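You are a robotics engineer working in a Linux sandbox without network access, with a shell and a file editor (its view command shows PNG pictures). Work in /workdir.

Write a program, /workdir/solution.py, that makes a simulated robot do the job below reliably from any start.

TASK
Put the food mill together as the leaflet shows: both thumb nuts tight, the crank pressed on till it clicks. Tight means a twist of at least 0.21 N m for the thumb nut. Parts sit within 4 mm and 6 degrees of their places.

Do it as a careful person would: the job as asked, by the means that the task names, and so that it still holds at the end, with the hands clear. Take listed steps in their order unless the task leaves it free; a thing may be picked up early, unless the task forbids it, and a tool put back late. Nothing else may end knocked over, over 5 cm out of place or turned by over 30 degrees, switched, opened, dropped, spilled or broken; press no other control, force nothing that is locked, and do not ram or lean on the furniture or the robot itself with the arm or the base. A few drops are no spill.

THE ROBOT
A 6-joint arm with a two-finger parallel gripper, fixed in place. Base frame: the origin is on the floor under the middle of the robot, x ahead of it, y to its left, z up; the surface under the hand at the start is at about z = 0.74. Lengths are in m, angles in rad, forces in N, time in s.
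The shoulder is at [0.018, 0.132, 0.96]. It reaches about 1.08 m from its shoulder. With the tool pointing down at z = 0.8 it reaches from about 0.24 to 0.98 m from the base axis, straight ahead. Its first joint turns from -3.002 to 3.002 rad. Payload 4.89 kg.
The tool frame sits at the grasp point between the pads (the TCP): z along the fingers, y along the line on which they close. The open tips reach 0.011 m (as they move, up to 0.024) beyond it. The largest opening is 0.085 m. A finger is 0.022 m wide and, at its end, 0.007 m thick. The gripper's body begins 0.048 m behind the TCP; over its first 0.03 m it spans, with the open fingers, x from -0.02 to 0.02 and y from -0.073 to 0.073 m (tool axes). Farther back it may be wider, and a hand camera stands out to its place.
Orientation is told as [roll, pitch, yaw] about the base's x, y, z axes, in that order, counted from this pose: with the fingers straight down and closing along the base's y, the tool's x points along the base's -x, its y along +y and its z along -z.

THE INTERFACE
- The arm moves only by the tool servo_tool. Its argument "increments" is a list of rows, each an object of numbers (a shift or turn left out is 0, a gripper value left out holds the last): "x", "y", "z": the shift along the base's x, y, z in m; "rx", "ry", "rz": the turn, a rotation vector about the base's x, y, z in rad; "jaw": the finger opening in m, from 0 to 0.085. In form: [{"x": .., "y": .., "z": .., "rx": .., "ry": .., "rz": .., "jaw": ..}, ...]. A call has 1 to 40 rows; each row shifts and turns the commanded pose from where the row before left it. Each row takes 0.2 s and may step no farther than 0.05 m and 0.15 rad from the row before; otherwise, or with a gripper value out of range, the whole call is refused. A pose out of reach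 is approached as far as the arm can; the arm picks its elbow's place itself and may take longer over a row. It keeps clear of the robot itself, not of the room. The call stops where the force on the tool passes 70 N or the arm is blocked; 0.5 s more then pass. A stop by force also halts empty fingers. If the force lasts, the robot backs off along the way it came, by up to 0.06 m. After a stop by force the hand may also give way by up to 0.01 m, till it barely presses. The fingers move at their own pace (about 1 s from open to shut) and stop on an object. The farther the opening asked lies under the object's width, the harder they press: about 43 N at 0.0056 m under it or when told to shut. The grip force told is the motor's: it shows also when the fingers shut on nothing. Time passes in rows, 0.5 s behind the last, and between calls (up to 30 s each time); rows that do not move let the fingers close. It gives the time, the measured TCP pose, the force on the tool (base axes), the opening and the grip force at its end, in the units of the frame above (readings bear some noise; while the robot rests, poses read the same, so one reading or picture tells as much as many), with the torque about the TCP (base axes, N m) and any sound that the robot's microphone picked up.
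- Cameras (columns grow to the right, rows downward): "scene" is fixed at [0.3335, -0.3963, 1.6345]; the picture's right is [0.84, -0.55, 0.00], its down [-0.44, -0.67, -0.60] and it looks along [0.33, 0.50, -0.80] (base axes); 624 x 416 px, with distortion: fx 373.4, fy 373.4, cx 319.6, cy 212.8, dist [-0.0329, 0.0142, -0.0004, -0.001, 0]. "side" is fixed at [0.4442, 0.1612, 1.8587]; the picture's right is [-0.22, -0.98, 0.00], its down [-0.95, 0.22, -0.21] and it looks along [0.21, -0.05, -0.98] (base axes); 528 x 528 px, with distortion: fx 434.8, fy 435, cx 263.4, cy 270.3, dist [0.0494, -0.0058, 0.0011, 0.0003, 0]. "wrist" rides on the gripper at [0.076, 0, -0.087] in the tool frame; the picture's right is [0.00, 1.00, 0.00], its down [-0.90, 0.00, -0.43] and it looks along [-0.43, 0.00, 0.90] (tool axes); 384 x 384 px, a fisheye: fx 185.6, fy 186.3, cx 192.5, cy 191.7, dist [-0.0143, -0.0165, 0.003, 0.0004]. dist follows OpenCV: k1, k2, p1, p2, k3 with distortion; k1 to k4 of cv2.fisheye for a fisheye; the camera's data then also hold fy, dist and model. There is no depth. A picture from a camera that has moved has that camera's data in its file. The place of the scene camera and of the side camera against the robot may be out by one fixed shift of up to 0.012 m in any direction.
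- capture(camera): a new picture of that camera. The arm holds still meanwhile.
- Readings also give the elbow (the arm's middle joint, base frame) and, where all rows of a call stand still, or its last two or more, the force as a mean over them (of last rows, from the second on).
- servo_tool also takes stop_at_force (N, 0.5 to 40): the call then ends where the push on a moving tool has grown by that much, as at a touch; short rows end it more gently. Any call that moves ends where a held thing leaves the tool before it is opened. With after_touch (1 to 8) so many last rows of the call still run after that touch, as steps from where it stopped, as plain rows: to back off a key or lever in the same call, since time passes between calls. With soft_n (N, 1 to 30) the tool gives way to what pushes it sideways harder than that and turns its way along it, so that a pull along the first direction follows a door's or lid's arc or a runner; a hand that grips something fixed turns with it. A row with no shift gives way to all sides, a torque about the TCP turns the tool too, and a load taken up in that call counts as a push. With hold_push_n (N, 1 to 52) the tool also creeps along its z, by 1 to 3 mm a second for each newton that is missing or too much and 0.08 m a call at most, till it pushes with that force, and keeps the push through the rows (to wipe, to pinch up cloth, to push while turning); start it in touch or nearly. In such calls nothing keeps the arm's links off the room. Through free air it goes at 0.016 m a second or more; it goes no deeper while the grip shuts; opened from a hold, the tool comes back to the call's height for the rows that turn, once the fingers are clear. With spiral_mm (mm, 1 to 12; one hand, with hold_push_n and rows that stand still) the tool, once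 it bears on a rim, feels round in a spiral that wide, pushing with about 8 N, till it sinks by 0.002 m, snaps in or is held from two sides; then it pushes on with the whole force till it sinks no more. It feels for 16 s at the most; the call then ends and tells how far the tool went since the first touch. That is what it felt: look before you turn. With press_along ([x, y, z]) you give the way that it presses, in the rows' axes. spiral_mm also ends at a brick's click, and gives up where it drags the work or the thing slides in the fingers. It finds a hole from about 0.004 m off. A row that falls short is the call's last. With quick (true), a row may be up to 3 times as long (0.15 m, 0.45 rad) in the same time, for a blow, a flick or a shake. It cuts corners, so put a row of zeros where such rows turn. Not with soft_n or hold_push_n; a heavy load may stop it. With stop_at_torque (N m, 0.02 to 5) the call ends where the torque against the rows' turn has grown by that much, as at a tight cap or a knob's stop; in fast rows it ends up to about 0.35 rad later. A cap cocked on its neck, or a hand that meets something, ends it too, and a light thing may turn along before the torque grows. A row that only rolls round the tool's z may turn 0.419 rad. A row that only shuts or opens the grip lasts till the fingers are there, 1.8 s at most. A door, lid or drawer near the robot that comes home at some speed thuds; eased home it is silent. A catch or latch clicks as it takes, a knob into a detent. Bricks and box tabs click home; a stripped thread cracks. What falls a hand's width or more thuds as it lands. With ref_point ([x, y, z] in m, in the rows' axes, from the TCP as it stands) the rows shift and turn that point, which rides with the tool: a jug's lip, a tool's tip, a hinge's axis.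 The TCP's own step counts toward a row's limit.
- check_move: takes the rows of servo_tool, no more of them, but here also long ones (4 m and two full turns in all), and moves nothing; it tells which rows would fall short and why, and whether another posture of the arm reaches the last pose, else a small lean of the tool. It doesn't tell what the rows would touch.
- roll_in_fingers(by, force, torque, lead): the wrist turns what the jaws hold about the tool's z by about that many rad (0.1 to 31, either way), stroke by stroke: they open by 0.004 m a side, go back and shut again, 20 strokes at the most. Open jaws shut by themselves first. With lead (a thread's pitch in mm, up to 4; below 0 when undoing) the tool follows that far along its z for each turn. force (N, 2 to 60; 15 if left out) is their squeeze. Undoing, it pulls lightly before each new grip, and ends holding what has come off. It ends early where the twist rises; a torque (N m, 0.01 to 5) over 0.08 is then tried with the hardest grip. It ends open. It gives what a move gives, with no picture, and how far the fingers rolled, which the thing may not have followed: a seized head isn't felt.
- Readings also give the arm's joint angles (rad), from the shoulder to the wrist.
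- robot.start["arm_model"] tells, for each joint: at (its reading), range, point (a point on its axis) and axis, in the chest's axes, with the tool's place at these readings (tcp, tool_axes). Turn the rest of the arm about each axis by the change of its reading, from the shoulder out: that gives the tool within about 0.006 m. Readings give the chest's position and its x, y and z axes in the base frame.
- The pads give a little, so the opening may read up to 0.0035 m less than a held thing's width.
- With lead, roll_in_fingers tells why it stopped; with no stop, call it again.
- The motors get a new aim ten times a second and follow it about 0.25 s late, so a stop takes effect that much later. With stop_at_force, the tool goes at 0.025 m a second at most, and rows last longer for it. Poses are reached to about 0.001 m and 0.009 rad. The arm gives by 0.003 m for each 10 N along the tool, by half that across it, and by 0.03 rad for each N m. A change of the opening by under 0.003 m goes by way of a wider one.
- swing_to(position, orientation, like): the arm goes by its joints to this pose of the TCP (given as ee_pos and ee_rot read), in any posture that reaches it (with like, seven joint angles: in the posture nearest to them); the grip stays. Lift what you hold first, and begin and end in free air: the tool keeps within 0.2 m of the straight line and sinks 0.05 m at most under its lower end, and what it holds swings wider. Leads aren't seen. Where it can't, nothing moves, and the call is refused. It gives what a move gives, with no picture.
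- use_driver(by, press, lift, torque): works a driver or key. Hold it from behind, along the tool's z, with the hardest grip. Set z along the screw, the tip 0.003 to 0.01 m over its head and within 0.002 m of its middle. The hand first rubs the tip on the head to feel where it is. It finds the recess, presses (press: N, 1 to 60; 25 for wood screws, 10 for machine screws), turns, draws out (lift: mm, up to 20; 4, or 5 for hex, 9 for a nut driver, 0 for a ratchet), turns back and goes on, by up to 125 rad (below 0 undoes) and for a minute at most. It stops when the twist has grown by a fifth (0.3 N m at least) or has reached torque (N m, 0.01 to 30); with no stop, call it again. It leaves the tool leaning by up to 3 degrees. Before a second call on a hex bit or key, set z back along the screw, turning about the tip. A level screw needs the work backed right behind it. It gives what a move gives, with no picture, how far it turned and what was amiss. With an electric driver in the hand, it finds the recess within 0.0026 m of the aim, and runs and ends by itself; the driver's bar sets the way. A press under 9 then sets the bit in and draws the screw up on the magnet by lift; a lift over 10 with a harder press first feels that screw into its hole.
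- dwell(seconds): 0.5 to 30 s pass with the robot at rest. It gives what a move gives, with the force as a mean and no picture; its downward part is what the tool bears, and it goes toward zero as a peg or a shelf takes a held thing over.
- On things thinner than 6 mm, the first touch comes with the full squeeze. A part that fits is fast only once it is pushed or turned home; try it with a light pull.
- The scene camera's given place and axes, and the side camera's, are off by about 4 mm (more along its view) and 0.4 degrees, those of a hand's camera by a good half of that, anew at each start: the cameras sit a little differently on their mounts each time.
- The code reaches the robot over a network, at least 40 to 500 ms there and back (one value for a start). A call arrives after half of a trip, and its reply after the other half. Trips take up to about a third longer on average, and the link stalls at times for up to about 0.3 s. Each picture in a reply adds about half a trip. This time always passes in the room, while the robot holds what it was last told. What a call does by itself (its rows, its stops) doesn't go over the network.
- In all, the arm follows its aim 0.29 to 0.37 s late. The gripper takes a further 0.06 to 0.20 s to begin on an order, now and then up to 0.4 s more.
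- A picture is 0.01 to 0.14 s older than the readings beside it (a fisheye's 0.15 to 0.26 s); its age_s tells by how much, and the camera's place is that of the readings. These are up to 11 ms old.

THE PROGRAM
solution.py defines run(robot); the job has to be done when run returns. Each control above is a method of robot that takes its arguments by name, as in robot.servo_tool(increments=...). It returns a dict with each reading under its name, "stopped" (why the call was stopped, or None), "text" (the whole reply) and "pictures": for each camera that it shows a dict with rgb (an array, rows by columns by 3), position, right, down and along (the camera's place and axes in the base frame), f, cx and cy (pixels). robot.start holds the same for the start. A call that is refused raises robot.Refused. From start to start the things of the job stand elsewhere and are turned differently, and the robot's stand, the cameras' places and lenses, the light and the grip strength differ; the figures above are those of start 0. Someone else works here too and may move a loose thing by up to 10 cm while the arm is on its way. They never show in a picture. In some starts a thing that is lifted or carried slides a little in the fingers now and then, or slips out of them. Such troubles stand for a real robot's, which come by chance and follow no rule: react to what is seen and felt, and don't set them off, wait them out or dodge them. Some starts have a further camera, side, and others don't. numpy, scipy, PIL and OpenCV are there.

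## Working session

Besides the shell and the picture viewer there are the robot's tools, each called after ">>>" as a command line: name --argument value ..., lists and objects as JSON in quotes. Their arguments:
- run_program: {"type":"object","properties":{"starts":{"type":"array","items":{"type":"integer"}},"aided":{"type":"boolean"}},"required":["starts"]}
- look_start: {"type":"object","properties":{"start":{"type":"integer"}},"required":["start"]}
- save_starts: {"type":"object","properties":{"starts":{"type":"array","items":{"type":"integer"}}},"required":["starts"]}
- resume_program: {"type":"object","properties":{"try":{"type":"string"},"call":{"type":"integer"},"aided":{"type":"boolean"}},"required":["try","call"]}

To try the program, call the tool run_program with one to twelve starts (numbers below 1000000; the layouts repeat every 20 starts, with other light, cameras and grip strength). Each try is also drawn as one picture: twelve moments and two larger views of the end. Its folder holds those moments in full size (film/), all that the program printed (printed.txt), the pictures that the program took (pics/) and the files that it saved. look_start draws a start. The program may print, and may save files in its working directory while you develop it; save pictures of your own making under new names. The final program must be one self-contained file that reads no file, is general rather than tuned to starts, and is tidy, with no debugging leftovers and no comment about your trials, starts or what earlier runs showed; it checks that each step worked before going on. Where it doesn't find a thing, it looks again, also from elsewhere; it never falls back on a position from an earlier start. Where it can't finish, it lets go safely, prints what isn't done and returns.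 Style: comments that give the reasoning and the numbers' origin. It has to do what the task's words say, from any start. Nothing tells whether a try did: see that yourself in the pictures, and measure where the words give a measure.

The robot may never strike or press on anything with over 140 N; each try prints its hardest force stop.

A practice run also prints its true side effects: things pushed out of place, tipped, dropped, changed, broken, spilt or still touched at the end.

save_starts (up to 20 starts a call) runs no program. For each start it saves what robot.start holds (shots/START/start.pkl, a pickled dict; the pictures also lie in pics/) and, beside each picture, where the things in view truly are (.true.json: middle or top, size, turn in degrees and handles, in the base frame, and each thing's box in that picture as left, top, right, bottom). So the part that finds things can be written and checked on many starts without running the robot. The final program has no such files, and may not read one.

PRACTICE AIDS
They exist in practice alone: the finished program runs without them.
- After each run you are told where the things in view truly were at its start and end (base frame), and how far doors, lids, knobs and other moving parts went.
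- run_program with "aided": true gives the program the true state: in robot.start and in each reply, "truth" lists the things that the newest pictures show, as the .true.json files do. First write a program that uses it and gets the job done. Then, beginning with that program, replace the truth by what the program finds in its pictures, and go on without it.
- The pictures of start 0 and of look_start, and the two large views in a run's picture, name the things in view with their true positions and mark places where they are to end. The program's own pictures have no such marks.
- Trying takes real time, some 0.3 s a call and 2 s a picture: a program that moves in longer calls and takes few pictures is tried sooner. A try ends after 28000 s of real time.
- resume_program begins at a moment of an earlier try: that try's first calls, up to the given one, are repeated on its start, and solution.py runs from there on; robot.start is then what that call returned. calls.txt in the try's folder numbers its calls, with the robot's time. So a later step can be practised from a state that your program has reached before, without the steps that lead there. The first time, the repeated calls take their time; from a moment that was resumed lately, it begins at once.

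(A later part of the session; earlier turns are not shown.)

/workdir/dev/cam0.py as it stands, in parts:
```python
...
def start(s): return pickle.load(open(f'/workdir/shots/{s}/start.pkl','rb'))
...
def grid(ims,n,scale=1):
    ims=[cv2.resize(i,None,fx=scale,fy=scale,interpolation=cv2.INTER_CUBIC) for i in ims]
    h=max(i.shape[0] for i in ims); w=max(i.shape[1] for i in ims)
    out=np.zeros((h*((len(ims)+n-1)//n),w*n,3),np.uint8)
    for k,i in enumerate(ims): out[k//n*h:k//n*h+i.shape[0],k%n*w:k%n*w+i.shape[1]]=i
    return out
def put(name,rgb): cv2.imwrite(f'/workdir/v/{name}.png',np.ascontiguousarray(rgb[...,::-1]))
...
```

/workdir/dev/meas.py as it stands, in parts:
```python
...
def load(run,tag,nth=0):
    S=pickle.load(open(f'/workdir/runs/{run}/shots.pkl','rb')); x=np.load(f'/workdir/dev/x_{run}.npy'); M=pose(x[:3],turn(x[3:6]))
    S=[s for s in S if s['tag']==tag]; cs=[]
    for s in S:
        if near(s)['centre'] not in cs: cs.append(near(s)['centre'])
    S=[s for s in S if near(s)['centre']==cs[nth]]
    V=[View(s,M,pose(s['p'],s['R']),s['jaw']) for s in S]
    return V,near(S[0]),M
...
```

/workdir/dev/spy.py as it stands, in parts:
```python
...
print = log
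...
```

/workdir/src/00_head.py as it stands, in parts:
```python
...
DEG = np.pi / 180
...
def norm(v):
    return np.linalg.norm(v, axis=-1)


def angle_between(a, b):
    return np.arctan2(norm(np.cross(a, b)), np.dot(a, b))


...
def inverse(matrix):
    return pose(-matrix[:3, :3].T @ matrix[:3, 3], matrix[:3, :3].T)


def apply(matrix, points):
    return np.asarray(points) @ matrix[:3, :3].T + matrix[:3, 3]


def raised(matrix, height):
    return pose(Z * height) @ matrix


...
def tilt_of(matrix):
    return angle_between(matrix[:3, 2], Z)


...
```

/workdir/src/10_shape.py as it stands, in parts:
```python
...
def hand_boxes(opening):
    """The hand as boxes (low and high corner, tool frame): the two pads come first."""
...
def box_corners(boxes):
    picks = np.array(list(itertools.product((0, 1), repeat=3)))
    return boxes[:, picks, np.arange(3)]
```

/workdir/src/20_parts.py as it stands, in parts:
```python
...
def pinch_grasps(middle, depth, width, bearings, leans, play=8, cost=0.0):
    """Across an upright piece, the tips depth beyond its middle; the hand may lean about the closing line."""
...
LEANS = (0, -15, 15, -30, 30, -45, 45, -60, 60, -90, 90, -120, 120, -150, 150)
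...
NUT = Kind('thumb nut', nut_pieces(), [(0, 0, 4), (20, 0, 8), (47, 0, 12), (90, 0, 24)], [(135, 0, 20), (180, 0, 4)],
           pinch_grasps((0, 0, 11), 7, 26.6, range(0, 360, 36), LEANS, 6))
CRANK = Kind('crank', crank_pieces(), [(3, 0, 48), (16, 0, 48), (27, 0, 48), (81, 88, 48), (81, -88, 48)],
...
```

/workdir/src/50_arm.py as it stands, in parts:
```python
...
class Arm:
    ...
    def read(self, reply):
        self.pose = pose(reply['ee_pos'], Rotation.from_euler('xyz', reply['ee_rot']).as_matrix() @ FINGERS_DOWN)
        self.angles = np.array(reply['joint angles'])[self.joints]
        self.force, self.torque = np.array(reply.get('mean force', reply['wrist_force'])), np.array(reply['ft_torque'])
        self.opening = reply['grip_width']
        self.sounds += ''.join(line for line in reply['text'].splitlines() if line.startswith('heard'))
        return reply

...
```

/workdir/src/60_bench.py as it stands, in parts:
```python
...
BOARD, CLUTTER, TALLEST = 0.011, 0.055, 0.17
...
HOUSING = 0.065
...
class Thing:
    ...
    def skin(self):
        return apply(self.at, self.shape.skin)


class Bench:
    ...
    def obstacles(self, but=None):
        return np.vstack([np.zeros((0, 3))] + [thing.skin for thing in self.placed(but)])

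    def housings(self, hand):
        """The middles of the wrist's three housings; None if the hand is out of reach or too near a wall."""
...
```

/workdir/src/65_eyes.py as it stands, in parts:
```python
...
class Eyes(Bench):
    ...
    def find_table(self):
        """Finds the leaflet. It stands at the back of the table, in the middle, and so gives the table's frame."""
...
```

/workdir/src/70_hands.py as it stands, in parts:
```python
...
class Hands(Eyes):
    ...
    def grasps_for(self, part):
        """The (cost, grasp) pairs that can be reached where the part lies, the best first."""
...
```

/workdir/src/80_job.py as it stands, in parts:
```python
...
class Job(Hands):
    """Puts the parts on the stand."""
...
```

```bash
cd /workdir; cat src/80_job.py; cat dev/spy.py dev/build.sh dev/t3.py
```

```text
# -------------------------------------------------------------- assembling

# The studs are M8. The twist asked for is well over the task's 0.21 N m, as the wrist also feels the pads rub.
PITCH, TWIST = 1.25, 0.3


class Seat:
    """Where a part belongs on the stand, and how it gets there (all given in mm).

    gates are the (hole, thing, peg) triples that must meet on the way: a hole is a
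    point of the part, a peg one of the other thing, and play the room between them.
    A part that is fastened stops proud of its place till then. One that is not
    guided could lie off the middle.
    """

    def __init__(self, middle, gates=(), play=1.0, yaws=range(0, 360, 20), guided=True, fasten=None, proud=0):
        self.middle, self.play, self.proud = np.multiply(middle, MM), play * MM, proud * MM
        self.places = [pose(self.middle, turn(Z * yaw * DEG)) for yaw in yaws]
        self.gates = [(np.multiply(hole, MM), thing, np.multiply(peg, MM)) for hole, thing, peg in gates]
        self.guided, self.fasten = guided, fasten


class Job(Hands):
    """Puts the parts on the stand."""

    def seats(self):
        """The seats in the leaflet's order. The heights are those of the parts stacked on the stand's plate."""
        _, _, disc, rotor = self.parts[:4]
        origin, posts, lengthwise = (0, 0, 0), (-POST_X, POST_X), (0, 180)
        shaft = [(origin, rotor, (0, 0, SHAFT_TOP))]

        def studs(height):
            return [((x, 0, height), self.mill, (x, 0, STUD_TOP)) for x in posts]

        return [Seat((0, 0, 14), guided=False),
                Seat((0, 0, 70), studs(EAR_HEIGHT), yaws=lengthwise),
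                Seat((0, 0, 74.5), guided=False),
                Seat((0, 0, 79), [(origin, disc, (0, 0, BOSS_TOP))], 0.8, guided=False),
                Seat((0, 0, 135), shaft + studs(0), yaws=lengthwise),
                *(Seat((x, 0, 145), [(origin, self.mill, (x, 0, STUD_TOP))], 0.7, fasten=self.tighten, proud=7.5)
                  for x in posts),
                Seat((0, 0, 164.5), shaft, 0.8, lengthwise, fasten=self.press, proud=4)]

    def places(self, seat):
        return [self.mill.at @ place for place in seat.places]

    def on_seat(self, part, seat, proud):
        """Whether a part sits in its place, or up to proud over it, with some of the task's 4 mm and 6 degrees to spare."""
        off = apply(inverse(self.mill.at), part.at[:3, 3]) - seat.middle
        # The lean of a part as small as a nut can't be told so closely; its stud keeps it upright.
        upright = tilt_of(part.at) < max(4.5 * DEG, 3 * MM / part.shape.radius)
        return upright and norm(off[:2]) < (3.8 if seat.guided else 2.8) * MM and -3 * MM < off[2] < proud + 3 * MM

    def fetch(self, part, seat, views):
        """Picks a part up so that it can be put on. If no grasp suits both, it is stood up first, at need by stages."""
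        for _ in range(3):
            grasp = self.best_grasp(part, self.places(seat))
            if grasp:
                return self.pick(part, grasp, views)
            for lean in (part.kind.rest, 90):
                grasp = self.best_grasp(part, self.spare_places(part, lean))
                if grasp:
                    break
            else:
                break
            self.pick(part, grasp, views)
            self.put_aside(lean)
            views = self.locate(part)
        raise Setback(f'the {part.name} cannot be gripped as it lies')

    def sight_mill(self, views):
        """Corrects the place of the mill; looks for it if it has been moved."""
        mill = self.mill
        at = fit(mill.shape, mill.at, self.screened(views, mill, mill.centre), (3, 2, 1.5, 1, 1), SLIDING, 900)
        note('  mill', (1e3 * (at[:3, 3] - mill.at[:3, 3])).round(1), round(heading((at @ inverse(mill.at))[:3, 0]) / DEG, 2), 'edge %.2f' % edge_agreement(mill.shape, at, views, 900), mark(mill, at, self))
        if edge_agreement(mill.shape, at, views, 900) < PRESENT:
            self.locate(mill)
            raise Setback('the stand was not where it had been')
        mill.at = at

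    def pairs(self, seat, place):
        """The holes, and the pegs that meet them, in the frame of the part at its place."""
        holes = np.array([hole for hole, _, _ in seat.gates])
        pegs = np.array([apply(inverse(place) @ self.mill.at @ thing.seated, peg) for _, thing, peg in seat.gates])
        return holes[abs(holes[:, 0] - pegs[:, :1]).argmin(1)], pegs

    def bring(self, seat):
        """Carries the part over the mill, and down to 9 mm over the first thing it will meet. Gives its place."""
        part, mill = self.held, self.mill
        _, place = self.best_place(part, self.places(seat), self.hold, self.grasp.opening)
        if place is None:
            self.put_aside()
            raise Setback(f'the {part.name} had to be gripped anew')
        low = 9 * MM
        if seat.gates:
            holes, pegs = self.pairs(seat, place)
            low += (pegs - holes)[:, 2].max()
        high = max(low + 0.02, mill.skin[:, 2].max() + HEADROOM - place[2, 3])
        on_mill = inverse(mill.at) @ place
        self.travel(raised(place, high) @ inverse(self.hold))
        self.sight_mill([self.regard()])
        if not self.arm.feel(raised(mill.at @ on_mill, low) @ inverse(self.hold), 4, 0.03):
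            raise Setback(f'the {part.name} met something over its place')
        self.sight_mill([self.regard()])
        return mill.at @ on_mill

    def thread(self, seat, place):
        """Feels the holes over their pegs, with light touches from above.

        Many guesses are kept of what the pictures got wrong (x, y, yaw). Each touch
        rules some out, and the next try suits the most that are left. A part with
        two outer holes is held 2 degrees aslant, so that they go on one by one.
        """
        arm = self.arm
        holes, pegs = self.pairs(seat, place)
        middle, long = holes.mean(0), len(holes) > 1
        slant = pose(middle) @ spin(Y * 2 * DEG * np.sign(self.hold[0, 0]) * long) @ pose(-middle)
        heights = (pegs - apply(slant, holes))[:, 2]
        order = np.argsort(-heights)
        holes, pegs, heights = holes[order], pegs[order], heights[order]
        # The robot's own spiral pushes with 8 N, which would lever a part out of true unless it is held at the hole.
        spiral = norm(holes - self.grasp.tips).max() < 0.02

        guesses = np.random.default_rng(0).standard_t(4, (2000, 3)) * (0.7 * MM, 0.7 * MM, 0.4 * DEG * long)
        guesses[0] = 0
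        errors = guesses[:, None, :2] + guesses[:, None, 2:] * np.cross(Z, holes)[:, :2]
        suits = np.float32(norm(errors[:400, None] - errors).max(-1) < seat.play)
        odds, guess, gate = np.ones(len(guesses)), guesses[0], 0
        for _ in range(4 if spiral else 25):
            shift = (pegs[gate] - holes[gate])[:2] - guess[:2]
            hand = place @ pose((*shift, 0), turn(-Z * guess[2])) @ slant @ inverse(self.hold)
            arm.move(raised(hand, heights[gate] + 3 * MM), 0.01, rest=REST)
            if not arm.feel(raised(hand, heights[-1] - 6 * MM), 2, MM) and spiral:
                arm.follow([], rest=3, hold_push_n=5, spiral_mm=4, press_along=[0, 0, -1])
                arm.reset_aim()
            self.regard()
            misses = apply(inverse(place) @ arm.pose @ self.hold, holes) - pegs
            note('  peck', (1e3 * misses).round(1).tolist(), (1e3 * guess).round(1))
            if misses[:, 2].max() < -3.5 * MM:
                arm.move(arm.aim @ self.hold @ inverse(slant) @ inverse(self.hold), MM)
                return
            gate = abs(misses[:, 2]).argmin()
            inside = norm(misses[:, :2] + errors) < seat.play
            odds *= np.where(inside[:, gate], 0.15, 1)
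            if long and gate == len(holes) - 1:
                odds *= np.where(inside[:, gate - 1], 1, 0.3)
            guess = guesses[(suits @ odds).argmax()]
        raise Setback(f'the {self.held.name} did not go on')

    def lower(self, seat, place):
        """Lowers the part till it bears in its place."""
        arm = self.arm

        def off():
            return (arm.pose @ self.hold - place)[:3, 3]

        for force in range(3, 10):
            arm.feel(raised(arm.aim, -off()[2] - 4 * MM), force, 1.5 * MM)
            self.regard()
            note('  down', (1e3 * off()).round(1), round(tilt_of(arm.pose @ self.hold) / DEG, 1), arm.force, arm.torque)
            if off()[2] < seat.proud + 3 * MM:
                break
            # It binds on a peg: the hand gives way about as far as the arm and the pads are bent.
            arm.move(nudged(arm.aim, arm.aim[:3, 3], np.r_[0.25 * MM * arm.force[:2], MM, 0, 0, 0.03 * arm.torque[2]]))
        else:
            raise Setback(f'the {self.held.name} does not go down')
        for _ in range(4):
            if seat.guided or norm(off()[:2]) < 0.8 * MM:
                break
            arm.feel(pose((place - arm.aim @ self.hold)[:3, 3] * (1, 1, 0) + Z * 0.3 * MM) @ arm.aim, 3)
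            note('  centre', (1e3 * off()).round(1))

    def inspect(self, part, seat, proud):
        """Checks by sight, with the hand away, that the part sits in its place."""
        views = self.views_round(part.centre, part.shape.radius)
        self.sight_mill(views)
        at = fit(part.shape, part.at, self.screened(views, part, part.centre))
        note('PLACED', part.name, (1e3 * apply(inverse(self.mill.at), at[:3, 3])).round(1), round(tilt_of(at) / DEG, 1), 'edge %.2f' % edge_agreement(part.shape, at, views), mark(part, at, self))
        if edge_agreement(part.shape, at, views) < LIKELY:
            raise Setback(f'the {part.name} is not where it was put')
        part.at = at
        if not self.on_seat(part, seat, proud):
            raise Setback(f'the {part.name} does not sit right')

    def reach_over(self, point, opening):
        """Brings the upright fingers over a point, with room to roll. Gives the pose with their tips at it."""
        points = self.obstacles()
        hands = [self.arm.upright(point + Z * tip_reach(opening), yaw * DEG) for yaw in range(-90, 91, 30)]
        hand = min(hands, key=lambda hand: self.effort(
            [raised(hand, 0.02) @ spin(Z * roll) for roll in (0, -1, 1)], opening, points))
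        self.travel(raised(hand, 0.03), jaw=opening)
        return hand

    def tighten(self, nut, seat):
        """Screws the nut down, two turns at a time, till a fresh grip can't turn it with the full twist either."""
        # The tips start 5.5 mm over the bar, and follow the thread down by 2.5 mm.
        hand = self.reach_over(apply(self.mill.at, seat.middle + Z * 5.5 * MM), 0.04)
        for _ in range(8):
            if not self.arm.feel(hand, 5, 0.03):
                raise Setback(f'the fingers met something at the {nut.name}')
            rolled, tight = self.arm.roll(4 * np.pi, force=15, torque=TWIST, lead=PITCH)
            if tight and rolled < 0.3:
                self.arm.move(raised(self.arm.aim, 0.04))
                return
        raise Setback(f'the {nut.name} does not get tight')

    def press(self, crank, _seat):
        """Presses on the crank's hub with the shut finger tips, harder each time, till its click is heard."""
        hand = self.reach_over(apply(crank.at, Z * HUB_TOP * MM), 0)
        for force in (15, 25, 40):
            self.arm.feel(raised(hand, -0.04), force, 2 * MM)
            self.arm.move(raised(hand, 0.02))
            if 'snap' in self.arm.sounds or 'click' in self.arm.sounds:
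                return
        raise Setback('the crank does not click')

    def put_on(self, part, seat):
        """Takes one part from wherever it is to its place, and makes it a piece of the mill."""
        if not self.held:
            views = self.locate(part)
            if not self.on_seat(part, seat, seat.proud):
                self.fetch(part, seat, views)
        if self.held:
            place = self.bring(seat)
            if seat.gates:
                self.thread(seat, place)
            self.lower(seat, place)
            self.let_go()
            self.inspect(part, seat, seat.proud)
        if seat.fasten:
            seat.fasten(part, seat)
            part.at = raised(part.at, apply(self.mill.at, seat.middle)[2] - part.at[2, 3])
            self.inspect(part, seat, 0)
        part.seated, part.at = inverse(self.mill.at) @ part.at, None
        self.mill.shape = joined([(self.mill.shape, pose()), (part.shape, part.seated)])

    def persist(self, step, attempts):
        """Tries a step, which is told the number of the attempt, till it works."""
        for attempt in range(attempts):
            try:
                return step(attempt)
            except (Setback, self.arm.robot.Refused) as setback:
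                print(f'Setback: {setback}.')
                self.back_off()
        raise Setback(f'{attempts} attempts have failed')

    def assemble(self):
        self.persist(lambda attempt: self.take_stock(0.03 * attempt), 3)
        for part, seat in zip(self.parts, self.seats()):
            def step(attempt):
                if self.held and attempt % 3 == 2:
                    self.put_aside()
                self.put_on(part, seat)

            self.arm.sounds = ''
            note('PART', part.name, dump(self))
            self.persist(step, 12)
            print(f'The {part.name} is on.')

    def withdraw(self):
        """Sets down whatever is in the fingers, and takes the hand up and away from the work."""
        try:
            if self.held:
                self.put_aside()
            if self.table is not None:
                self.look_from([self.arm.upright(apply(self.table, (-0.45, 0, self.level + OVERVIEW + 0.05)))])
        except Setback as setback:
            print(f'The hand could not be taken away: {setback}.')
            if self.held:
                self.arm.feel(raised(self.arm.aim, -CEILING), 3)
                self.let_go()


def run(robot):
    job = Job(robot)
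    try:
        job.assemble()
        print('The food mill is together: both thumb nuts are tight and the crank has clicked on.')
    except Setback as setback:
        left = ', '.join(part.name for part in job.parts if part.seated is None)
        print(f'Given up, as {setback}. Not done: {left}.')
    job.withdraw()

import pickle as _pk, time as _time, traceback as _tb
np.set_printoptions(precision=4, suppress=True, linewidth=200, legacy='1.25')
_USUAL = ('time_s', 'ee_pos', 'ee_rot', 'wrist_force', 'ft_torque', 'grip_width', 'grasp_force', 'joint angles', 'elbow', 'joints allow', 'chest ', 'taken', 'mean force')
_log = open('log.txt', 'w')
import builtins as _b
def log(*a): _b.print(*a, file=_log, flush=True)
print = log
class Spy:
    def __init__(s, robot):
        s.r = robot; s.start = robot.start; s.Refused = robot.Refused; s.last = robot.start; s.n = 0; s.shots = []; s.tag = ''
    def __getattr__(s, name):
        def call(**kw):
            d = getattr(s.r, name)(**kw); s.n += 1
            if 'ee_pos' in d: s.last = d
            for c, p in d['pictures'].items():
                l = s.last
                s.shots.append(dict(p, cam=c, n=s.n, tag=s.tag, p=np.array(l['ee_pos']), R=Rotation.from_euler('xyz', l['ee_rot']).as_matrix() @ FINGERS_DOWN, jaw=l['grip_width'], truth=d.get('truth')))
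            a = {k: v for k, v in kw.items() if k != 'increments'}
            if 'increments' in kw:
                a['n'] = len(kw['increments']); a['d'] = [round(sum(r.get(k, 0) for r in kw['increments']) * 1e3, 1) for k in 'xyz']
                if 'jaw' in kw['increments'][0]: a['jaw'] = round(kw['increments'][0]['jaw'], 4)
            log(f'#{s.n}', name[:5], a, *([d['time_s'], d['ee_pos'], 'F', d['wrist_force'], d.get('mean force', ''), 'T', d['ft_torque'], 'w', d['grip_width'], d['grasp_force']] if 'ee_pos' in d else []),
                ' | '.join(l for l in d['text'].split('\n') if not l.startswith(_USUAL)))
            return d
        return call
_run = run
def run(robot):
    global SPY
    SPY = Spy(robot); t = _time.process_time()
    try: _run(SPY)
    except BaseException: log(_tb.format_exc()); _b.print('EXC', _tb.format_exc().splitlines()[-1])
    finally:
        _pk.dump(SPY.shots, open('shots.pkl', 'wb')); log('cpu', _time.process_time() - t)
note = log
def mark(thing, at, b):
    L = [(thing.name, at)] + ([(p.name, at @ p.seated) for p in b.parts if p.seated is not None] if thing is b.mill else [])
    SPY.shots[-1].setdefault('fits', []).extend(L); SPY.shots[-1]['mount'] = b.arm.mount.copy(); return ''
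def dump(b):
    T = [b.leaflet, b.mill] + b.parts
    _pk.dump(dict(mount=b.arm.mount, level=b.level, table=b.table, things=[(t.at, t.seated) for t in T], aim=b.arm.aim, start=SPY.start, spots=b.free_spots), open(f'state{SPY.n}.pkl', 'wb')); return f'STATE {SPY.n}'
def resume(path):
    """makes the program go on from a dumped state"""
    d = _pk.load(open(path, 'rb')); init = Job.__init__; put = Job.put_on
    def make(b, robot):
        now = robot.start; robot.start = d['start']; init(b, robot); b.arm.read(now); b.arm.aim = d['aim']; b.arm.readings = 8
        b.arm.mount = d['mount']; b.level = d['level']; b.table = d['table']; b.free_spots = d['spots']; robot.n = int(path.split('state')[-1][:-4])
        for t, (at, seated) in zip([b.leaflet, b.mill] + b.parts, d['things']):
            t.at, t.seated = at, seated
            if seated is not None and t is not b.mill: b.mill.shape = joined([(b.mill.shape, pose()), (t.shape, seated)])
    Job.__init__ = make; Job.take_stock = lambda *a: None; Job.put_on = lambda b, p, s: p.seated is None and put(b, p, s)
#!/bin/bash
# build.sh [extra python line]
cd /workdir; (cat src/*.py dev/spy.py; echo "$1") > solution.py; python3 -m py_compile solution.py && echo built
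from env import *
import env, cam0
GT=pickle.load(open('gt.pkl','rb'))
class Fake:
    class Refused(Exception): pass
    def __init__(s,k): s.start=cam0.start(k); s.rows=0
    def reply(s,**more):
        a=s.job.arm; q=a.solve(a.aim); j=list(s.start['joint angles'])
        for i,v in zip(a.joints,a.angles if q is None else q): j[i]=v
        return dict({'ee_pos':a.aim[:3,3],'ee_rot':Rotation.from_matrix(a.aim[:3,:3]@FINGERS_DOWN.T).as_euler('xyz'),'joint angles':j,'wrist_force':[0,0,0],'ft_torque':[0,0,0],'grip_width':s.w,'text':'heard: snap','stopped':None},**more)
    def servo_tool(s,increments,**kw):
        for r in increments:
            assert norm([r.get(k,0) for k in 'xyz'])<=.05 and norm([r.get(k,0) for k in ('rx','ry','rz')])<=.15
            if 'jaw' in r: s.w=r['jaw'] or s.job.grasp.width
        s.rows+=len(increments); return s.reply()
    def roll_in_fingers(s,**kw): return s.reply(**{'fingers rolled':0,'stopped':'torque asked for'})
class Dry(Job):
    def look(s): return type('V',(),{})()
    def regard(s): pass
    def recheck(s,*a): pass
    def sight_mill(s,*a): pass
    def find_near(s,*a): return True
    def inspect(s,part,seat,proud): s.views_round(part.centre,part.shape.radius); part.at=raised(part.at,apply(s.mill.at,seat.middle)[2]-part.at[2,3])
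    def views_round(s,c,r,yaw=0):
        s.seen=[]; v=super().views_round(c,r,yaw); d=[norm(apply(h,(.076,0,-.087))-c) for h in s.seen]
        if len(d)<3 or max(d)>0.25+r/2: OUT.append(f'views{np.round(d,2)}')
        return v
    def route(s,target):
        p=super().route(target); s.seen.append(target); pts=s.obstacles()
        rows=[h for a,b in zip(p,p[1:]) for h in straight(a,b,.02)]
        c=[s.clearance(h,s.arm.opening,pts) for h in rows]
        if min(c)<0.004: OUT.append(f'ROUTE({min(c):.3f} at {np.argmin(c)}/{len(c)})')
        return p
env.note=lambda *a: a[0]=='  grasp' and OUT.append(f'[{a[1]:.1f} {a[3]}]'); env.dump=lambda b:''
env.print=lambda m: OUT.append(m.replace('The ','').replace(' is on.',';'))
for k in eval(sys.argv[1]):
    OUT=[]; t=time.time(); r=Fake(k); r.w=OPEN; j=r.job=Dry(r); j.seen=[]; j.find_table()
    for t_,g in zip([j.mill]+j.parts,GT[k]): t_.at=g[1]
    j.mill.at=pose((*j.mill.at[:2,3],.74),turn(Z*heading(j.mill.at[:3,0])))
    j.take_stock=lambda *a:None; j.survey=None
    try: j.assemble(); j.withdraw()
    except Setback as e: OUT.append(str(e))
    print(k,' '.join(OUT)[:600],r.rows,round(time.time()-t),flush=True)
```

```bash
cd /workdir/dev; cat env.py cam0.py gt.py; cat > t4.py <<'EOF'
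from env import *
import env, cam0
GT=pickle.load(open('gt.pkl','rb'))
class Fake:
    class Refused(Exception): pass
    def __init__(s,k): s.start=cam0.start(k)
env.note=lambda *a:None
for k,i in [(3,5),(3,6),(17,5),(17,6),(10,5),(10,6),(18,6),(6,7),(10,7)]:
    j=Job(Fake(k)); j.find_table()
    for t_,g in zip([j.mill]+j.parts,GT[k]): t_.at=g[1]
    for p in j.parts[:i]: p.at=None
    part=j.parts[i]; pts=j.obstacles()
    print('==',k,part.name,part.at[:3,3].round(3),'tilt',round(tilt_of(part.at)/DEG),'low',round(part.skin[:,2].min(),4),'n',len(j.grasps_for(part)), 'r', norm(part.at[:2,3]-j.arm.base[:2]).round(2))
    rows=[]
    for n,g in enumerate(part.kind.grasps):
        hand=part.at@g.hand; lean=angle_between(hand[:3,2],-Z)/DEG
        if lean>65: continue
        wrist=j.housings(hand)
        if wrist is None: rows.append((-1,n,round(lean),'noik')); continue
        boxes, local = hand_boxes(g.opening), apply(inverse(hand), pts)
        local = local[norm(local + Z * 0.13) < 0.2]
        heights = apply(hand, box_corners(boxes))[..., 2] - j.level
        T=np.array([heights.min(), heights[4:].min() - BOARD,np.maximum(boxes[:, :1] - local, local - boxes[:, 1:]).max(-1).min(initial=1),wrist[:, 2].min() - j.level - CLUTTER - HOUSING,norm(pts - wrist[:, None]).min(initial=1) - HOUSING])
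        rows.append((T.min().round(4),n,round(lean),(T*1e3).round(1).tolist()))
    for r in sorted(rows,key=lambda r:-r[0])[:5]: print('  ',r)
EOF
export OMP_NUM_THREADS=1 OPENBLAS_NUM_THREADS=1; python3 t4.py
```

```text
import sys,pickle,glob,time,os
for f in sorted(glob.glob('/workdir/src/*.py')): exec(compile(open(f).read(),f,'exec'))
note=print; mark=lambda *a:""
from cam0 import Cam,zoom,gam,grid,put,truth
np.set_printoptions(precision=2,suppress=True,linewidth=200)
def shots(run): return pickle.load(open(glob.glob(f'/workdir/runs/{run}/shots.pkl')[-1],'rb'))
def toview(s,M=None): return View(s,M,pose(s['p'],s['R']),s['jaw']) if s['cam']=='wrist' else View(s)
def survey(k): return shots(f'00[78]_start{k+20}')
def draw(v,shape,at,n=370,half=None,centre=None,count=300,dots=True):
    c=Cam(dict(rgb=v.rgb,position=v.eye,right=v.frame[:3,0],down=v.frame[:3,1],along=v.frame[:3,2],f=v.focal[0],fy=v.focal[1],cx=v.middle[0],cy=v.middle[1],dist=v.dist,model='fisheye' if v.fisheye else 'radial'))
    z=zoom(c,apply(at,shape.centre if centre is None else centre),half or shape.radius*1.05,n); im=gam(z.rgb).copy()
    p,_=shape.outline(apply(inverse(at),v.eye),count); p=apply(at,p)
    if dots:
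      for q,ok in zip(z.proj(p),v.shows(v.project(p))):
        x,y=np.round(q).astype(int)
        if 0<=x<n-1 and 0<=y<n-1: im[y,x]=im[y+1,x]=(0,255,0) if ok else (255,0,255)
    return im
NAMES={'mill stand':'stand','pulp bowl':'bowl','mill hopper':'hopper','sieve disc':'disc','mill rotor':'rotor','bridge bar':'bar','thumb nut':'nut','mill crank':'crank'}
KINDS={k.name:k for k in (STAND,LEAFLET,BOWL,HOPPER,DISC,ROTOR,BAR,NUT,CRANK)}
def full(s,scale=2.6,dots=True,g=0.7):
    v=toview(s,s.get('mount')); im=gam(cv2.resize(v.rgb,None,fx=scale,fy=scale,interpolation=cv2.INTER_CUBIC),g).copy()
    for k,(n,at) in enumerate(s.get('fits',[]) if dots else []):
        p,_=KINDS[n].shape.outline(apply(inverse(at),v.eye),400); p=apply(at,p)
        for q in (v.project(p)+.5)*scale-.5:
            x,y=np.round(q).astype(int)
            if 0<=x<im.shape[1]-1 and 0<=y<im.shape[0]-1: im[y:y+2,x:x+2]=(0,255,0) if k==0 else (0,200,255)
    cv2.putText(im,str(s['n']),(3,14),0,.5,(255,255,0)); return im
def shot(run,n): return [s for s in shots(run) if s['n']==n][0]
import numpy as np, cv2, pickle, json
np.set_printoptions(precision=4, suppress=True, linewidth=200)
class Cam:
    def __init__(s, pic):
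        s.pic=pic; s.rgb=pic['rgb']; s.c=np.array(pic['position'],float)
        R=np.array([pic['right'],pic['down'],pic['along']],float); u,_,v=np.linalg.svd(R); s.R=u@v
        s.f=np.array([pic['f'],pic.get('fy',pic['f'])]); s.o=np.array([pic['cx'],pic['cy']]); s.k=np.array(pic.get('dist',[0]*5),float); s.fish=pic.get('model')=='fisheye'
        s.K=np.array([[s.f[0],0,s.o[0]],[0,s.f[1],s.o[1]],[0,0,1]])
    def proj(s,P):
        q=(np.asarray(P,float)-s.c)@s.R.T; x,y,z=q[...,0],q[...,1],q[...,2]; k=s.k
        if s.fish:
            r=np.hypot(x,y)+1e-12; t=np.arctan2(r,z); t2=t*t
            g=t*(1+t2*(k[0]+t2*(k[1]+t2*(k[2]+t2*k[3]))))/r
            u,v=x*g,y*g
        else:
            x=x/z;y=y/z;r2=x*x+y*y;g=1+r2*(k[0]+r2*(k[1]+r2*k[4]))
            u=x*g+2*k[2]*x*y+k[3]*(r2+2*x*x); v=y*g+k[2]*(r2+2*y*y)+2*k[3]*x*y
        return np.stack([u,v],-1)*s.f+s.o
    def ray(s,uv):
        uv=np.asarray(uv,float); sh=uv.shape[:-1]; uv=uv.reshape(-1,2); k=s.k
        if s.fish:
            m=(uv-s.o)/s.f; d=np.hypot(*m.T)+1e-12; t=d.copy()
            for _ in range(12):
                t2=t*t; t=d/(1+t2*(k[0]+t2*(k[1]+t2*(k[2]+t2*k[3]))))
            q=np.c_[m*(np.sin(t)/d)[:,None],np.cos(t)]
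        else:
            m=cv2.undistortPoints(uv[:,None],s.K,k)[:,0]; q=np.c_[m,np.ones(len(m))]; q/=np.linalg.norm(q,axis=1)[:,None]
        return (q@s.R).reshape(*sh,3)
    def hit(s,uv,z):
        r=s.ray(uv); return s.c+r*((z-s.c[2])/r[...,2])[...,None]
def start(s): return pickle.load(open(f'/workdir/shots/{s}/start.pkl','rb'))
def truth(s):
    seen={}
    import glob
    for f in glob.glob(f'/workdir/shots/{s}/pics/*.true.json'):
        for t in json.load(open(f))['things']: seen[(t['name'],tuple(t['centre']))]=t
    return list(seen.values())
def grid(ims,n,scale=1):
    ims=[cv2.resize(i,None,fx=scale,fy=scale,interpolation=cv2.INTER_CUBIC) for i in ims]
    h=max(i.shape[0] for i in ims); w=max(i.shape[1] for i in ims)
    out=np.zeros((h*((len(ims)+n-1)//n),w*n,3),np.uint8)
    for k,i in enumerate(ims): out[k//n*h:k//n*h+i.shape[0],k%n*w:k%n*w+i.shape[1]]=i
    return out
def put(name,rgb): cv2.imwrite(f'/workdir/v/{name}.png',np.ascontiguousarray(rgb[...,::-1]))
def zoom(cam,P,half,n=300):
    """virtual pinhole view centred on P, world z up, +-half metres"""
    z=np.asarray(P,float)-cam.c; D=np.linalg.norm(z); z/=D
    x=np.cross(z,[0,0,1.]); x/=np.linalg.norm(x); y=np.cross(z,x)
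    g=(np.arange(n)-(n-1)/2)/n*2*half
    W=np.asarray(P)+g[None,:,None]*x+g[:,None,None]*y
    uv=cam.proj(W).astype(np.float32)
    im=cv2.remap(cam.rgb,uv[...,0],uv[...,1],cv2.INTER_CUBIC)
    return Cam(dict(rgb=im,position=cam.c,right=x,down=y,along=z,f=D*n/2/half,cx=(n-1)/2,cy=(n-1)/2))
def gam(im,g=0.6): return (255*(im/255.)**g).astype(np.uint8)
def near(s):
    L=[t for t in s['truth'] if t['name']==s['tag']]
    return min(L,key=lambda t:np.linalg.norm(np.array(t['centre'])-s['p']))
from env import *
SH={n:Shape(globals()[n+'_pieces']()) for n in NAMES.values()}
GT={}; C={}
for k in range(20):
    S=survey(k); V=[toview(s) for s in S if s['cam']=='wrist']; GT[k]=[]
    for t in S[0]['truth']:
        if t['name'] not in NAMES: continue
        n=NAMES[t['name']]; sh=SH[n]; c=np.array(t['centre'])
        W=sorted([v for v in V if v.shows(v.project(c))],key=lambda v:norm(v.eye-c))[:4]; best=[]
        for d in ([0] if t['tilt']==0 else np.arange(0,360,30)):
          for dy in ([0] if t['tilt']<40 else range(-60,61,30)):
            R=turn(Z*(t['yaw']+dy)*DEG)@turn(t['tilt']*DEG*np.array([np.cos(d*DEG),np.sin(d*DEG),0]))
            at=fit(sh,pose(c,R)@pose(-sh.centre),W,(2,1.5,1),slack=np.r_[[.003]*3,[.03]*3]); best.append((edge_agreement(sh,at,W),at))
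        s,at=max(best,key=lambda b:b[0]); GT[k].append((n,at,s,t))
        for v in W:
            p,pa=sh.surface(apply(inverse(at),v.eye),80); uv=v.project(apply(at,p)); ok=v.shows(uv)
            col=sample(v.rgb,uv[None])[0].astype(float)+4
            f=np.c_[np.log(col[:,0]/col[:,1]),np.log(col[:,2]/col[:,1]),np.log(col.max(1)/v.level)]
            for q in set(pa): C.setdefault((n,int(q)),{}).setdefault(k,[]).append(f[ok&(pa==q)])
    bar=[g[1] for g in GT[k] if g[0]=='bar'][0]
    for n,q in dict(mat=(-.15,-.40),board=(0.0,-.05),table=(-.3,0.03),dish=(0.1,.095)).items():
        c=apply(bar,[*q,-.02])+np.random.randn(30,3)*[.008,.008,0]
        for v in sorted([v for v in V if v.shows(v.project(c[0]))],key=lambda v:norm(v.eye-c[0]))[:4]:
            col=sample(v.rgb,v.project(c)[None])[0].astype(float)+4
            C.setdefault((n,9),{}).setdefault(k,[]).append(np.c_[np.log(col[:,0]/col[:,1]),np.log(col[:,2]/col[:,1]),np.log(col.max(1)/v.level)])
pickle.dump(GT,open('gt.pkl','wb'))
for n in SH: print(n,np.sort([g[2] for k in GT for g in GT[k] if g[0]==n])[[0,1,2,10,-1]])
for key,d in C.items():
    a=np.vstack([np.vstack(l) for l in d.values()]); m=np.array([np.median(np.vstack(l),0) for l in d.values()])
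    print(key,*[np.percentile(a[:,i],[5,25,50,75,95]) for i in range(3)],m.std(0))
put('a',grid([survey(k)[i]['rgb'] for k,i in ((0,10),(3,5),(10,10),(13,10),(17,11))],5))
== 3 thumb nut [ 0.68 -0.    0.75] tilt 89 low 0.7392 n 2 r 0.62
   (np.float64(0.0051), 55, 13, [5.1, 28.8, 5.9, 129.3, 78.2])
   (np.float64(0.0051), 129, 13, [5.1, 28.8, 5.9, 129.3, 78.2])
   (np.float64(-0.0), 57, 33, [-0.0, 14.5, 5.9, 113.4, 144.3])
   (np.float64(-0.0), 131, 33, [-0.0, 14.5, 5.9, 113.4, 144.3])
   (np.float64(-0.0044), 72, 38, [-4.4, 6.5, 5.9, 100.1, 82.3])
== 3 thumb nut [ 0.68 -0.27  0.75] tilt 1 low 0.7502 n 59 r 0.67
   (np.float64(0.0059), 0, 1, [15.2, 42.1, 5.9, 159.2, 188.0])
   (np.float64(0.0059), 1, 16, [15.3, 38.8, 5.9, 130.9, 184.3])
   (np.float64(0.0059), 2, 14, [15.6, 39.3, 5.9, 154.9, 187.8])
   (np.float64(0.0059), 3, 31, [14.0, 31.6, 5.9, 85.4, 119.8])
   (np.float64(0.0059), 4, 29, [14.2, 32.3, 5.9, 130.4, 186.1])
== 17 thumb nut [0.59 0.58 0.75] tilt 91 low 0.7384 n 2 r 0.79
   (np.float64(0.0022), 40, 11, [4.9, 28.9, 2.2, 150.0, 55.7])
   (np.float64(0.0022), 114, 11, [4.9, 28.9, 2.2, 150.0, 55.7])
   (np.float64(0.0001), 42, 31, [0.1, 15.9, 5.9, 114.7, 120.7])
   (np.float64(0.0001), 116, 31, [0.1, 15.9, 5.9, 114.7, 120.7])
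   (np.float64(-0.0009), 25, 25, [-0.9, 16.1, 5.9, 98.3, 30.6])
== 17 thumb nut [0.56 0.38 0.75] tilt 1 low 0.7501 n 54 r 0.63
   (np.float64(0.0059), 0, 1, [14.8, 41.6, 5.9, 158.6, 172.0])
   (np.float64(0.0059), 1, 15, [15.0, 38.3, 5.9, 149.3, 123.8])
   (np.float64(0.0059), 2, 15, [15.1, 38.7, 5.9, 154.6, 159.2])
   (np.float64(0.0059), 3, 30, [13.6, 31.2, 5.9, 126.7, 70.0])
   (np.float64(0.0059), 4, 30, [13.7, 31.7, 5.9, 129.9, 145.3])
== 10 thumb nut [ 0.48 -0.13  0.73] tilt 1 low 0.7342 n 0 r 0.44
   (np.float64(-0.0004), 61, 14, [-0.4, 23.5, 5.9, 139.0, 181.5])
   (np.float64(-0.0004), 137, 14, [-0.4, 23.5, 5.9, 139.0, 181.5])
   (np.float64(-0.0006), 2, 14, [-0.6, 23.2, 5.9, 138.8, 159.5])
   (np.float64(-0.0006), 46, 14, [-0.6, 23.2, 5.9, 138.8, 187.2])
   (np.float64(-0.0006), 62, 16, [-0.6, 22.8, 5.9, 127.9, 81.8])
== 10 thumb nut [ 0.67 -0.45  0.74] tilt 1 low 0.7436 n 52 r 0.76
   (np.float64(0.0059), 0, 1, [8.5, 35.3, 5.9, 153.7, 188.0])
   (np.float64(0.0059), 1, 15, [8.7, 32.3, 5.9, 122.8, 188.2])
   (np.float64(0.0059), 2, 15, [8.6, 32.0, 5.9, 147.3, 187.8])
   (np.float64(0.0059), 3, 30, [7.3, 25.2, 5.9, 73.9, 186.9])
   (np.float64(0.0059), 4, 30, [7.3, 24.9, 5.9, 121.9, 186.1])
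== 18 thumb nut [ 0.56 -0.44  0.73] tilt 2 low 0.7316 n 0 r 0.66
   (np.float64(-0.0027), 47, 13, [-2.7, 21.4, 5.9, 137.5, 188.0])
   (np.float64(-0.0027), 121, 13, [-2.7, 21.4, 5.9, 137.5, 188.0])
   (np.float64(-0.003), 32, 13, [-3.0, 21.0, 5.9, 121.7, 187.7])
   (np.float64(-0.003), 106, 13, [-3.0, 21.0, 5.9, 121.7, 187.7])
   (np.float64(-0.0033), 46, 17, [-3.3, 19.6, 5.9, 133.5, 187.8])
== 6 crank [0.6  0.   0.74] tilt 82 low 0.7329 n 0 r 0.54
   (np.float64(0.0006), 24, 9, [0.6, 25.2, 7.3, 145.5, 150.7])
   (np.float64(0.0006), 158, 9, [0.6, 25.2, 7.3, 145.5, 150.7])
   (np.float64(-0.0017), 22, 22, [-1.7, 19.0, 7.3, 130.1, 88.7])
   (np.float64(-0.0017), 156, 22, [-1.7, 19.0, 7.3, 130.1, 88.7])
   (np.float64(-0.0039), 20, 37, [-3.9, 10.1, 7.3, 96.8, 72.6])
== 10 crank [ 0.83 -0.35  0.76] tilt 80 low 0.7458 n 20 r 0.85
   (np.float64(0.0073), 19, 35, [10.8, 25.6, 7.3, 64.2, 184.4])
   (np.float64(0.0073), 21, 20, [13.1, 34.3, 7.3, 117.9, 185.1])
   (np.float64(0.0073), 23, 10, [15.0, 39.3, 7.3, 159.0, 186.5])
   (np.float64(0.0073), 155, 35, [10.8, 25.6, 7.3, 64.2, 184.4])
   (np.float64(0.0073), 157, 20, [13.1, 34.3, 7.3, 117.9, 185.1])
```

```bash
cd /workdir; python3 - <<'EOF'
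import re
p='src/20_parts.py'; s=open(p).read()
s=s.replace("pinch_grasps((0, 0, 11), 7, 26.6, range(0, 360, 36), LEANS, 6))","pinch_grasps((0, 0, 11), 7, 27, range(0, 360, 18), LEANS, 6))")
open(p,'w').write(s)
p='dev/t3.py'; s=open(p).read()
s=s.replace("t_.at=g[1]\n","t_.at=g[1]; t_.at=raised(t_.at,max(0,.74-t_.skin[:,2].min()))\n")
open(p,'w').write(s)
EOF
cd dev; export OMP_NUM_THREADS=1 OPENBLAS_NUM_THREADS=1; (python3 t3.py "[3,6,10]" &  python3 t3.py "[17,18,13]"; wait)
```

```text
17 [2.4 13] bowl; [2.8 17] hopper; [4.9 10] sieve disc; [1.8 0] rotor; [3.0 2] bridge bar; [inf None] [inf None] [inf None] Setback: the thumb nut cannot be gripped as it lies. [inf None] [inf None] [inf None] Setback: the thumb nut cannot be gripped as it lies. [inf None] [inf None] [inf None] Setback: the thumb nut cannot be gripped as it lies. [inf None] [inf None] [inf None] Setback: the thumb nut cannot be gripped as it lies. [inf None] [inf None] [inf None] Setback: the thumb nut cannot be gripped as it lies. [inf None] [inf None] [inf None] Setback: the thumb nut cannot be gripped as it li 911 58
3 [2.8 13] bowl; [2.8 18] hopper; [4.7 1] sieve disc; [1.8 0] rotor; [3.4 2] bridge bar; [inf None] [inf None] [inf None] Setback: the thumb nut cannot be gripped as it lies. [inf None] [inf None] [inf None] Setback: the thumb nut cannot be gripped as it lies. [inf None] [inf None] [inf None] Setback: the thumb nut cannot be gripped as it lies. [inf None] [inf None] [inf None] Setback: the thumb nut cannot be gripped as it lies. [inf None] [inf None] [inf None] Setback: the thumb nut cannot be gripped as it lies. [inf None] [inf None] [inf None] Setback: the thumb nut cannot be gripped as it lie 919 64
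18 [2.5 13] bowl; [2.9 17] hopper; [4.9 11] sieve disc; [1.8 0] rotor; [3.1 4] bridge bar; [3.9 2] thumb nut; [4.3 2] thumb nut; [4.4 5] crank; 1136 58
6 [2.4 11] bowl; [2.8 18] hopper; [4.9 7] sieve disc; [1.8 0] rotor; [3.0 2] bridge bar; [3.9 1] thumb nut; [3.9 2] thumb nut; [18.8 37] crank; 1092 52
13 [2.4 11] bowl; [2.9 17] hopper; [4.7 1] sieve disc; [1.8 1] rotor; [3.0 1] bridge bar; [7.8 6] thumb nut; [4.2 1] thumb nut; [3.4 25] crank; 1100 46
10 [2.5 17] bowl; [2.7 18] hopper; [4.9 11] sieve disc; [1.8 0] rotor; [3.0 3] bridge bar; [4.2 1] thumb nut; [3.9 1] thumb nut; [17.0 35] crank; 1099 56
```

```bash
cd /workdir/dev; export OMP_NUM_THREADS=1 OPENBLAS_NUM_THREADS=1; sed -i 's/^for k,i in .*/for k,i in eval(sys.argv[1]):/; s/\[:5\]: print/[:24]: print/' t4.py; sed -i 's/: t_.at=g\[1\]$/: t_.at=g[1]; t_.at=raised(t_.at,max(0,.74-t_.skin[:,2].min()))/' t4.py; python3 t4.py "[(3,5),(17,5)]"; python3 - <<'EOF'
from env import *
GT=pickle.load(open('gt.pkl','rb'))
for k in (3,17): print([(g[0],g[1][:3,3].round(2)) for g in GT[k]], GT[k][5][1][:3,2])
put('a',grid([cv2.resize(cv2.imread(f'/workdir/shots/{k}/pics/000_scene.png')[...,::-1],None,fx=1.5,fy=1.5) for k in (3,17)],2))
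EOF
```

```text
== 3 thumb nut [ 0.68 -0.    0.75] tilt 89 low 0.74 n 4 r 0.62
   (np.float64(0.0059), 100, 13, [5.9, 29.6, 6.1, 130.1, 78.8])
   (np.float64(0.0059), 249, 13, [5.9, 29.6, 6.1, 130.1, 78.8])
   (np.float64(0.004), 117, 31, [4.0, 20.4, 5.4, 118.6, 131.6])
   (np.float64(0.004), 266, 31, [4.0, 20.4, 5.4, 118.6, 131.6])
   (np.float64(0.0008), 102, 33, [0.8, 15.4, 6.1, 114.2, 144.6])
   (np.float64(0.0008), 251, 33, [0.8, 15.4, 6.1, 114.2, 144.6])
   (np.float64(-0.0007), 119, 61, [0.7, -0.7, 5.4, 21.5, 57.4])
   (np.float64(-0.0021), 85, 31, [-1.8, 10.7, -2.1, 72.3, 110.9])
   (np.float64(-0.0021), 234, 31, [-1.8, 10.7, -2.1, 72.3, 110.9])
   (np.float64(-0.0037), 132, 38, [-3.7, 7.3, 6.1, 100.9, 82.7])
   (np.float64(-0.0037), 281, 38, [-3.7, 7.3, 6.1, 100.9, 82.7])
   (np.float64(-0.0044), 104, 62, [-2.4, -4.4, 6.1, 19.0, 51.6])
   (np.float64(-0.0059), 145, 41, [-5.9, -2.0, 5.5, 90.9, 2.8])
   (np.float64(-0.0059), 294, 41, [-5.9, -2.0, 5.5, 90.9, 2.8])
   (np.float64(-0.006), 83, 41, [-6.0, 0.6, -4.0, 37.4, 76.3])
   (np.float64(-0.006), 232, 41, [-6.0, 0.6, -4.0, 37.4, 76.3])
   (np.float64(-0.0063), 87, 42, [-6.3, -0.3, -5.1, 77.6, 117.0])
   (np.float64(-0.0063), 236, 42, [-6.3, -0.3, -5.1, 77.6, 117.0])
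   (np.float64(-0.0075), 115, 5, [9.2, 34.9, -7.5, 155.5, 55.4])
   (np.float64(-0.0075), 264, 5, [9.2, 34.9, -7.5, 155.5, 55.4])
   (np.float64(-0.008), 279, 23, [1.1, 19.0, -8.0, 135.0, 62.4])
   (np.float64(-0.0097), 81, 52, [-7.8, -7.4, -9.7, 7.2, 45.2])
   (np.float64(-0.0097), 230, 52, [-7.8, -7.4, -9.7, 7.2, 45.2])
   (np.float64(-0.0106), 130, 23, [1.1, 19.0, -10.6, 135.0, 62.4])
== 17 thumb nut [0.59 0.58 0.75] tilt 91 low 0.74 n 8 r 0.79
   (np.float64(0.0055), 55, 7, [8.6, 34.0, 5.5, 146.5, 69.5])
   (np.float64(0.0055), 204, 7, [8.6, 34.0, 5.5, 146.5, 69.5])
   (np.float64(0.0038), 57, 30, [3.8, 20.8, 5.5, 90.6, 104.1])
   (np.float64(0.0038), 206, 30, [3.8, 20.8, 5.5, 90.6, 104.1])
   (np.float64(0.0024), 70, 11, [6.4, 30.4, 2.4, 151.5, 56.4])
   (np.float64(0.0024), 219, 11, [6.4, 30.4, 2.4, 151.5, 56.4])
   (np.float64(0.0017), 72, 31, [1.7, 17.4, 6.1, 116.3, 122.2])
   (np.float64(0.0017), 221, 31, [1.7, 17.4, 6.1, 116.3, 122.2])
   (np.float64(0.0006), 40, 25, [0.6, 17.6, 6.1, 99.8, 31.5])
   (np.float64(0.0006), 189, 25, [0.6, 17.6, 6.1, 99.8, 31.5])
   (np.float64(-0.0006), 202, 32, [3.4, 19.4, -0.6, 117.3, 22.0])
   (np.float64(-0.0022), 74, 60, [-1.7, -2.2, 6.1, 1.3, 22.3])
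   (np.float64(-0.0038), 42, 37, [-3.8, 7.1, 6.1, 47.0, 84.5])
   (np.float64(-0.0038), 191, 37, [-3.8, 7.1, 6.1, 47.0, 84.5])
   (np.float64(-0.0041), 187, 39, [-4.1, 5.8, 6.1, 98.1, 9.5])
   (np.float64(-0.0055), 87, 40, [-5.5, 2.1, 2.7, 94.8, 96.8])
   (np.float64(-0.0055), 236, 40, [-5.5, 2.1, 2.7, 94.8, 96.8])
   (np.float64(-0.0089), 185, 51, [-5.9, -2.9, -8.9, 59.1, 0.7])
   (np.float64(-0.0113), 38, 39, [-4.1, 5.8, -11.3, 98.1, 9.5])
   (np.float64(-0.0118), 27, 50, [-9.6, -11.8, 5.2, -11.8, 36.4])
   (np.float64(-0.0118), 176, 50, [-9.6, -11.8, 5.2, -11.8, 36.4])
   (np.float64(-0.0129), 234, 29, [-1.3, 12.1, -12.9, 122.9, -8.9])
   (np.float64(-0.0131), 23, 51, [-9.9, -13.1, -6.4, 56.0, -4.9])
   (np.float64(-0.0131), 172, 51, [-9.9, -13.1, 5.4, 56.0, -4.9])
[('stand', array([0.68, 0.15, 0.74])), ('bowl', array([0.42, 0.33, 0.75])), ('hopper', array([0.75, 0.5 , 0.75])), ('disc', array([0.5 , 0.12, 0.74])), ('rotor', array([ 0.64, -0.08,  0.76])), ('bar', array([ 0.75, -0.16,  0.76])), ('nut', array([ 0.68, -0.  ,  0.75])), ('nut', array([ 0.68, -0.27,  0.75])), ('crank', array([ 0.62, -0.01,  0.74]))] [-0.04 -0.    1.  ]
[('stand', array([0.36, 0.54, 0.74])), ('bowl', array([0.05, 0.69, 0.75])), ('hopper', array([0.22, 0.84, 0.75])), ('disc', array([0.51, 0.17, 0.75])), ('rotor', array([0.47, 0.31, 0.75])), ('bar', array([0.67, 0.45, 0.76])), ('nut', array([0.59, 0.58, 0.75])), ('nut', array([0.56, 0.38, 0.75])), ('crank', array([0.67, 0.36, 0.75]))] [-0.03 -0.02  1.  ]
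```

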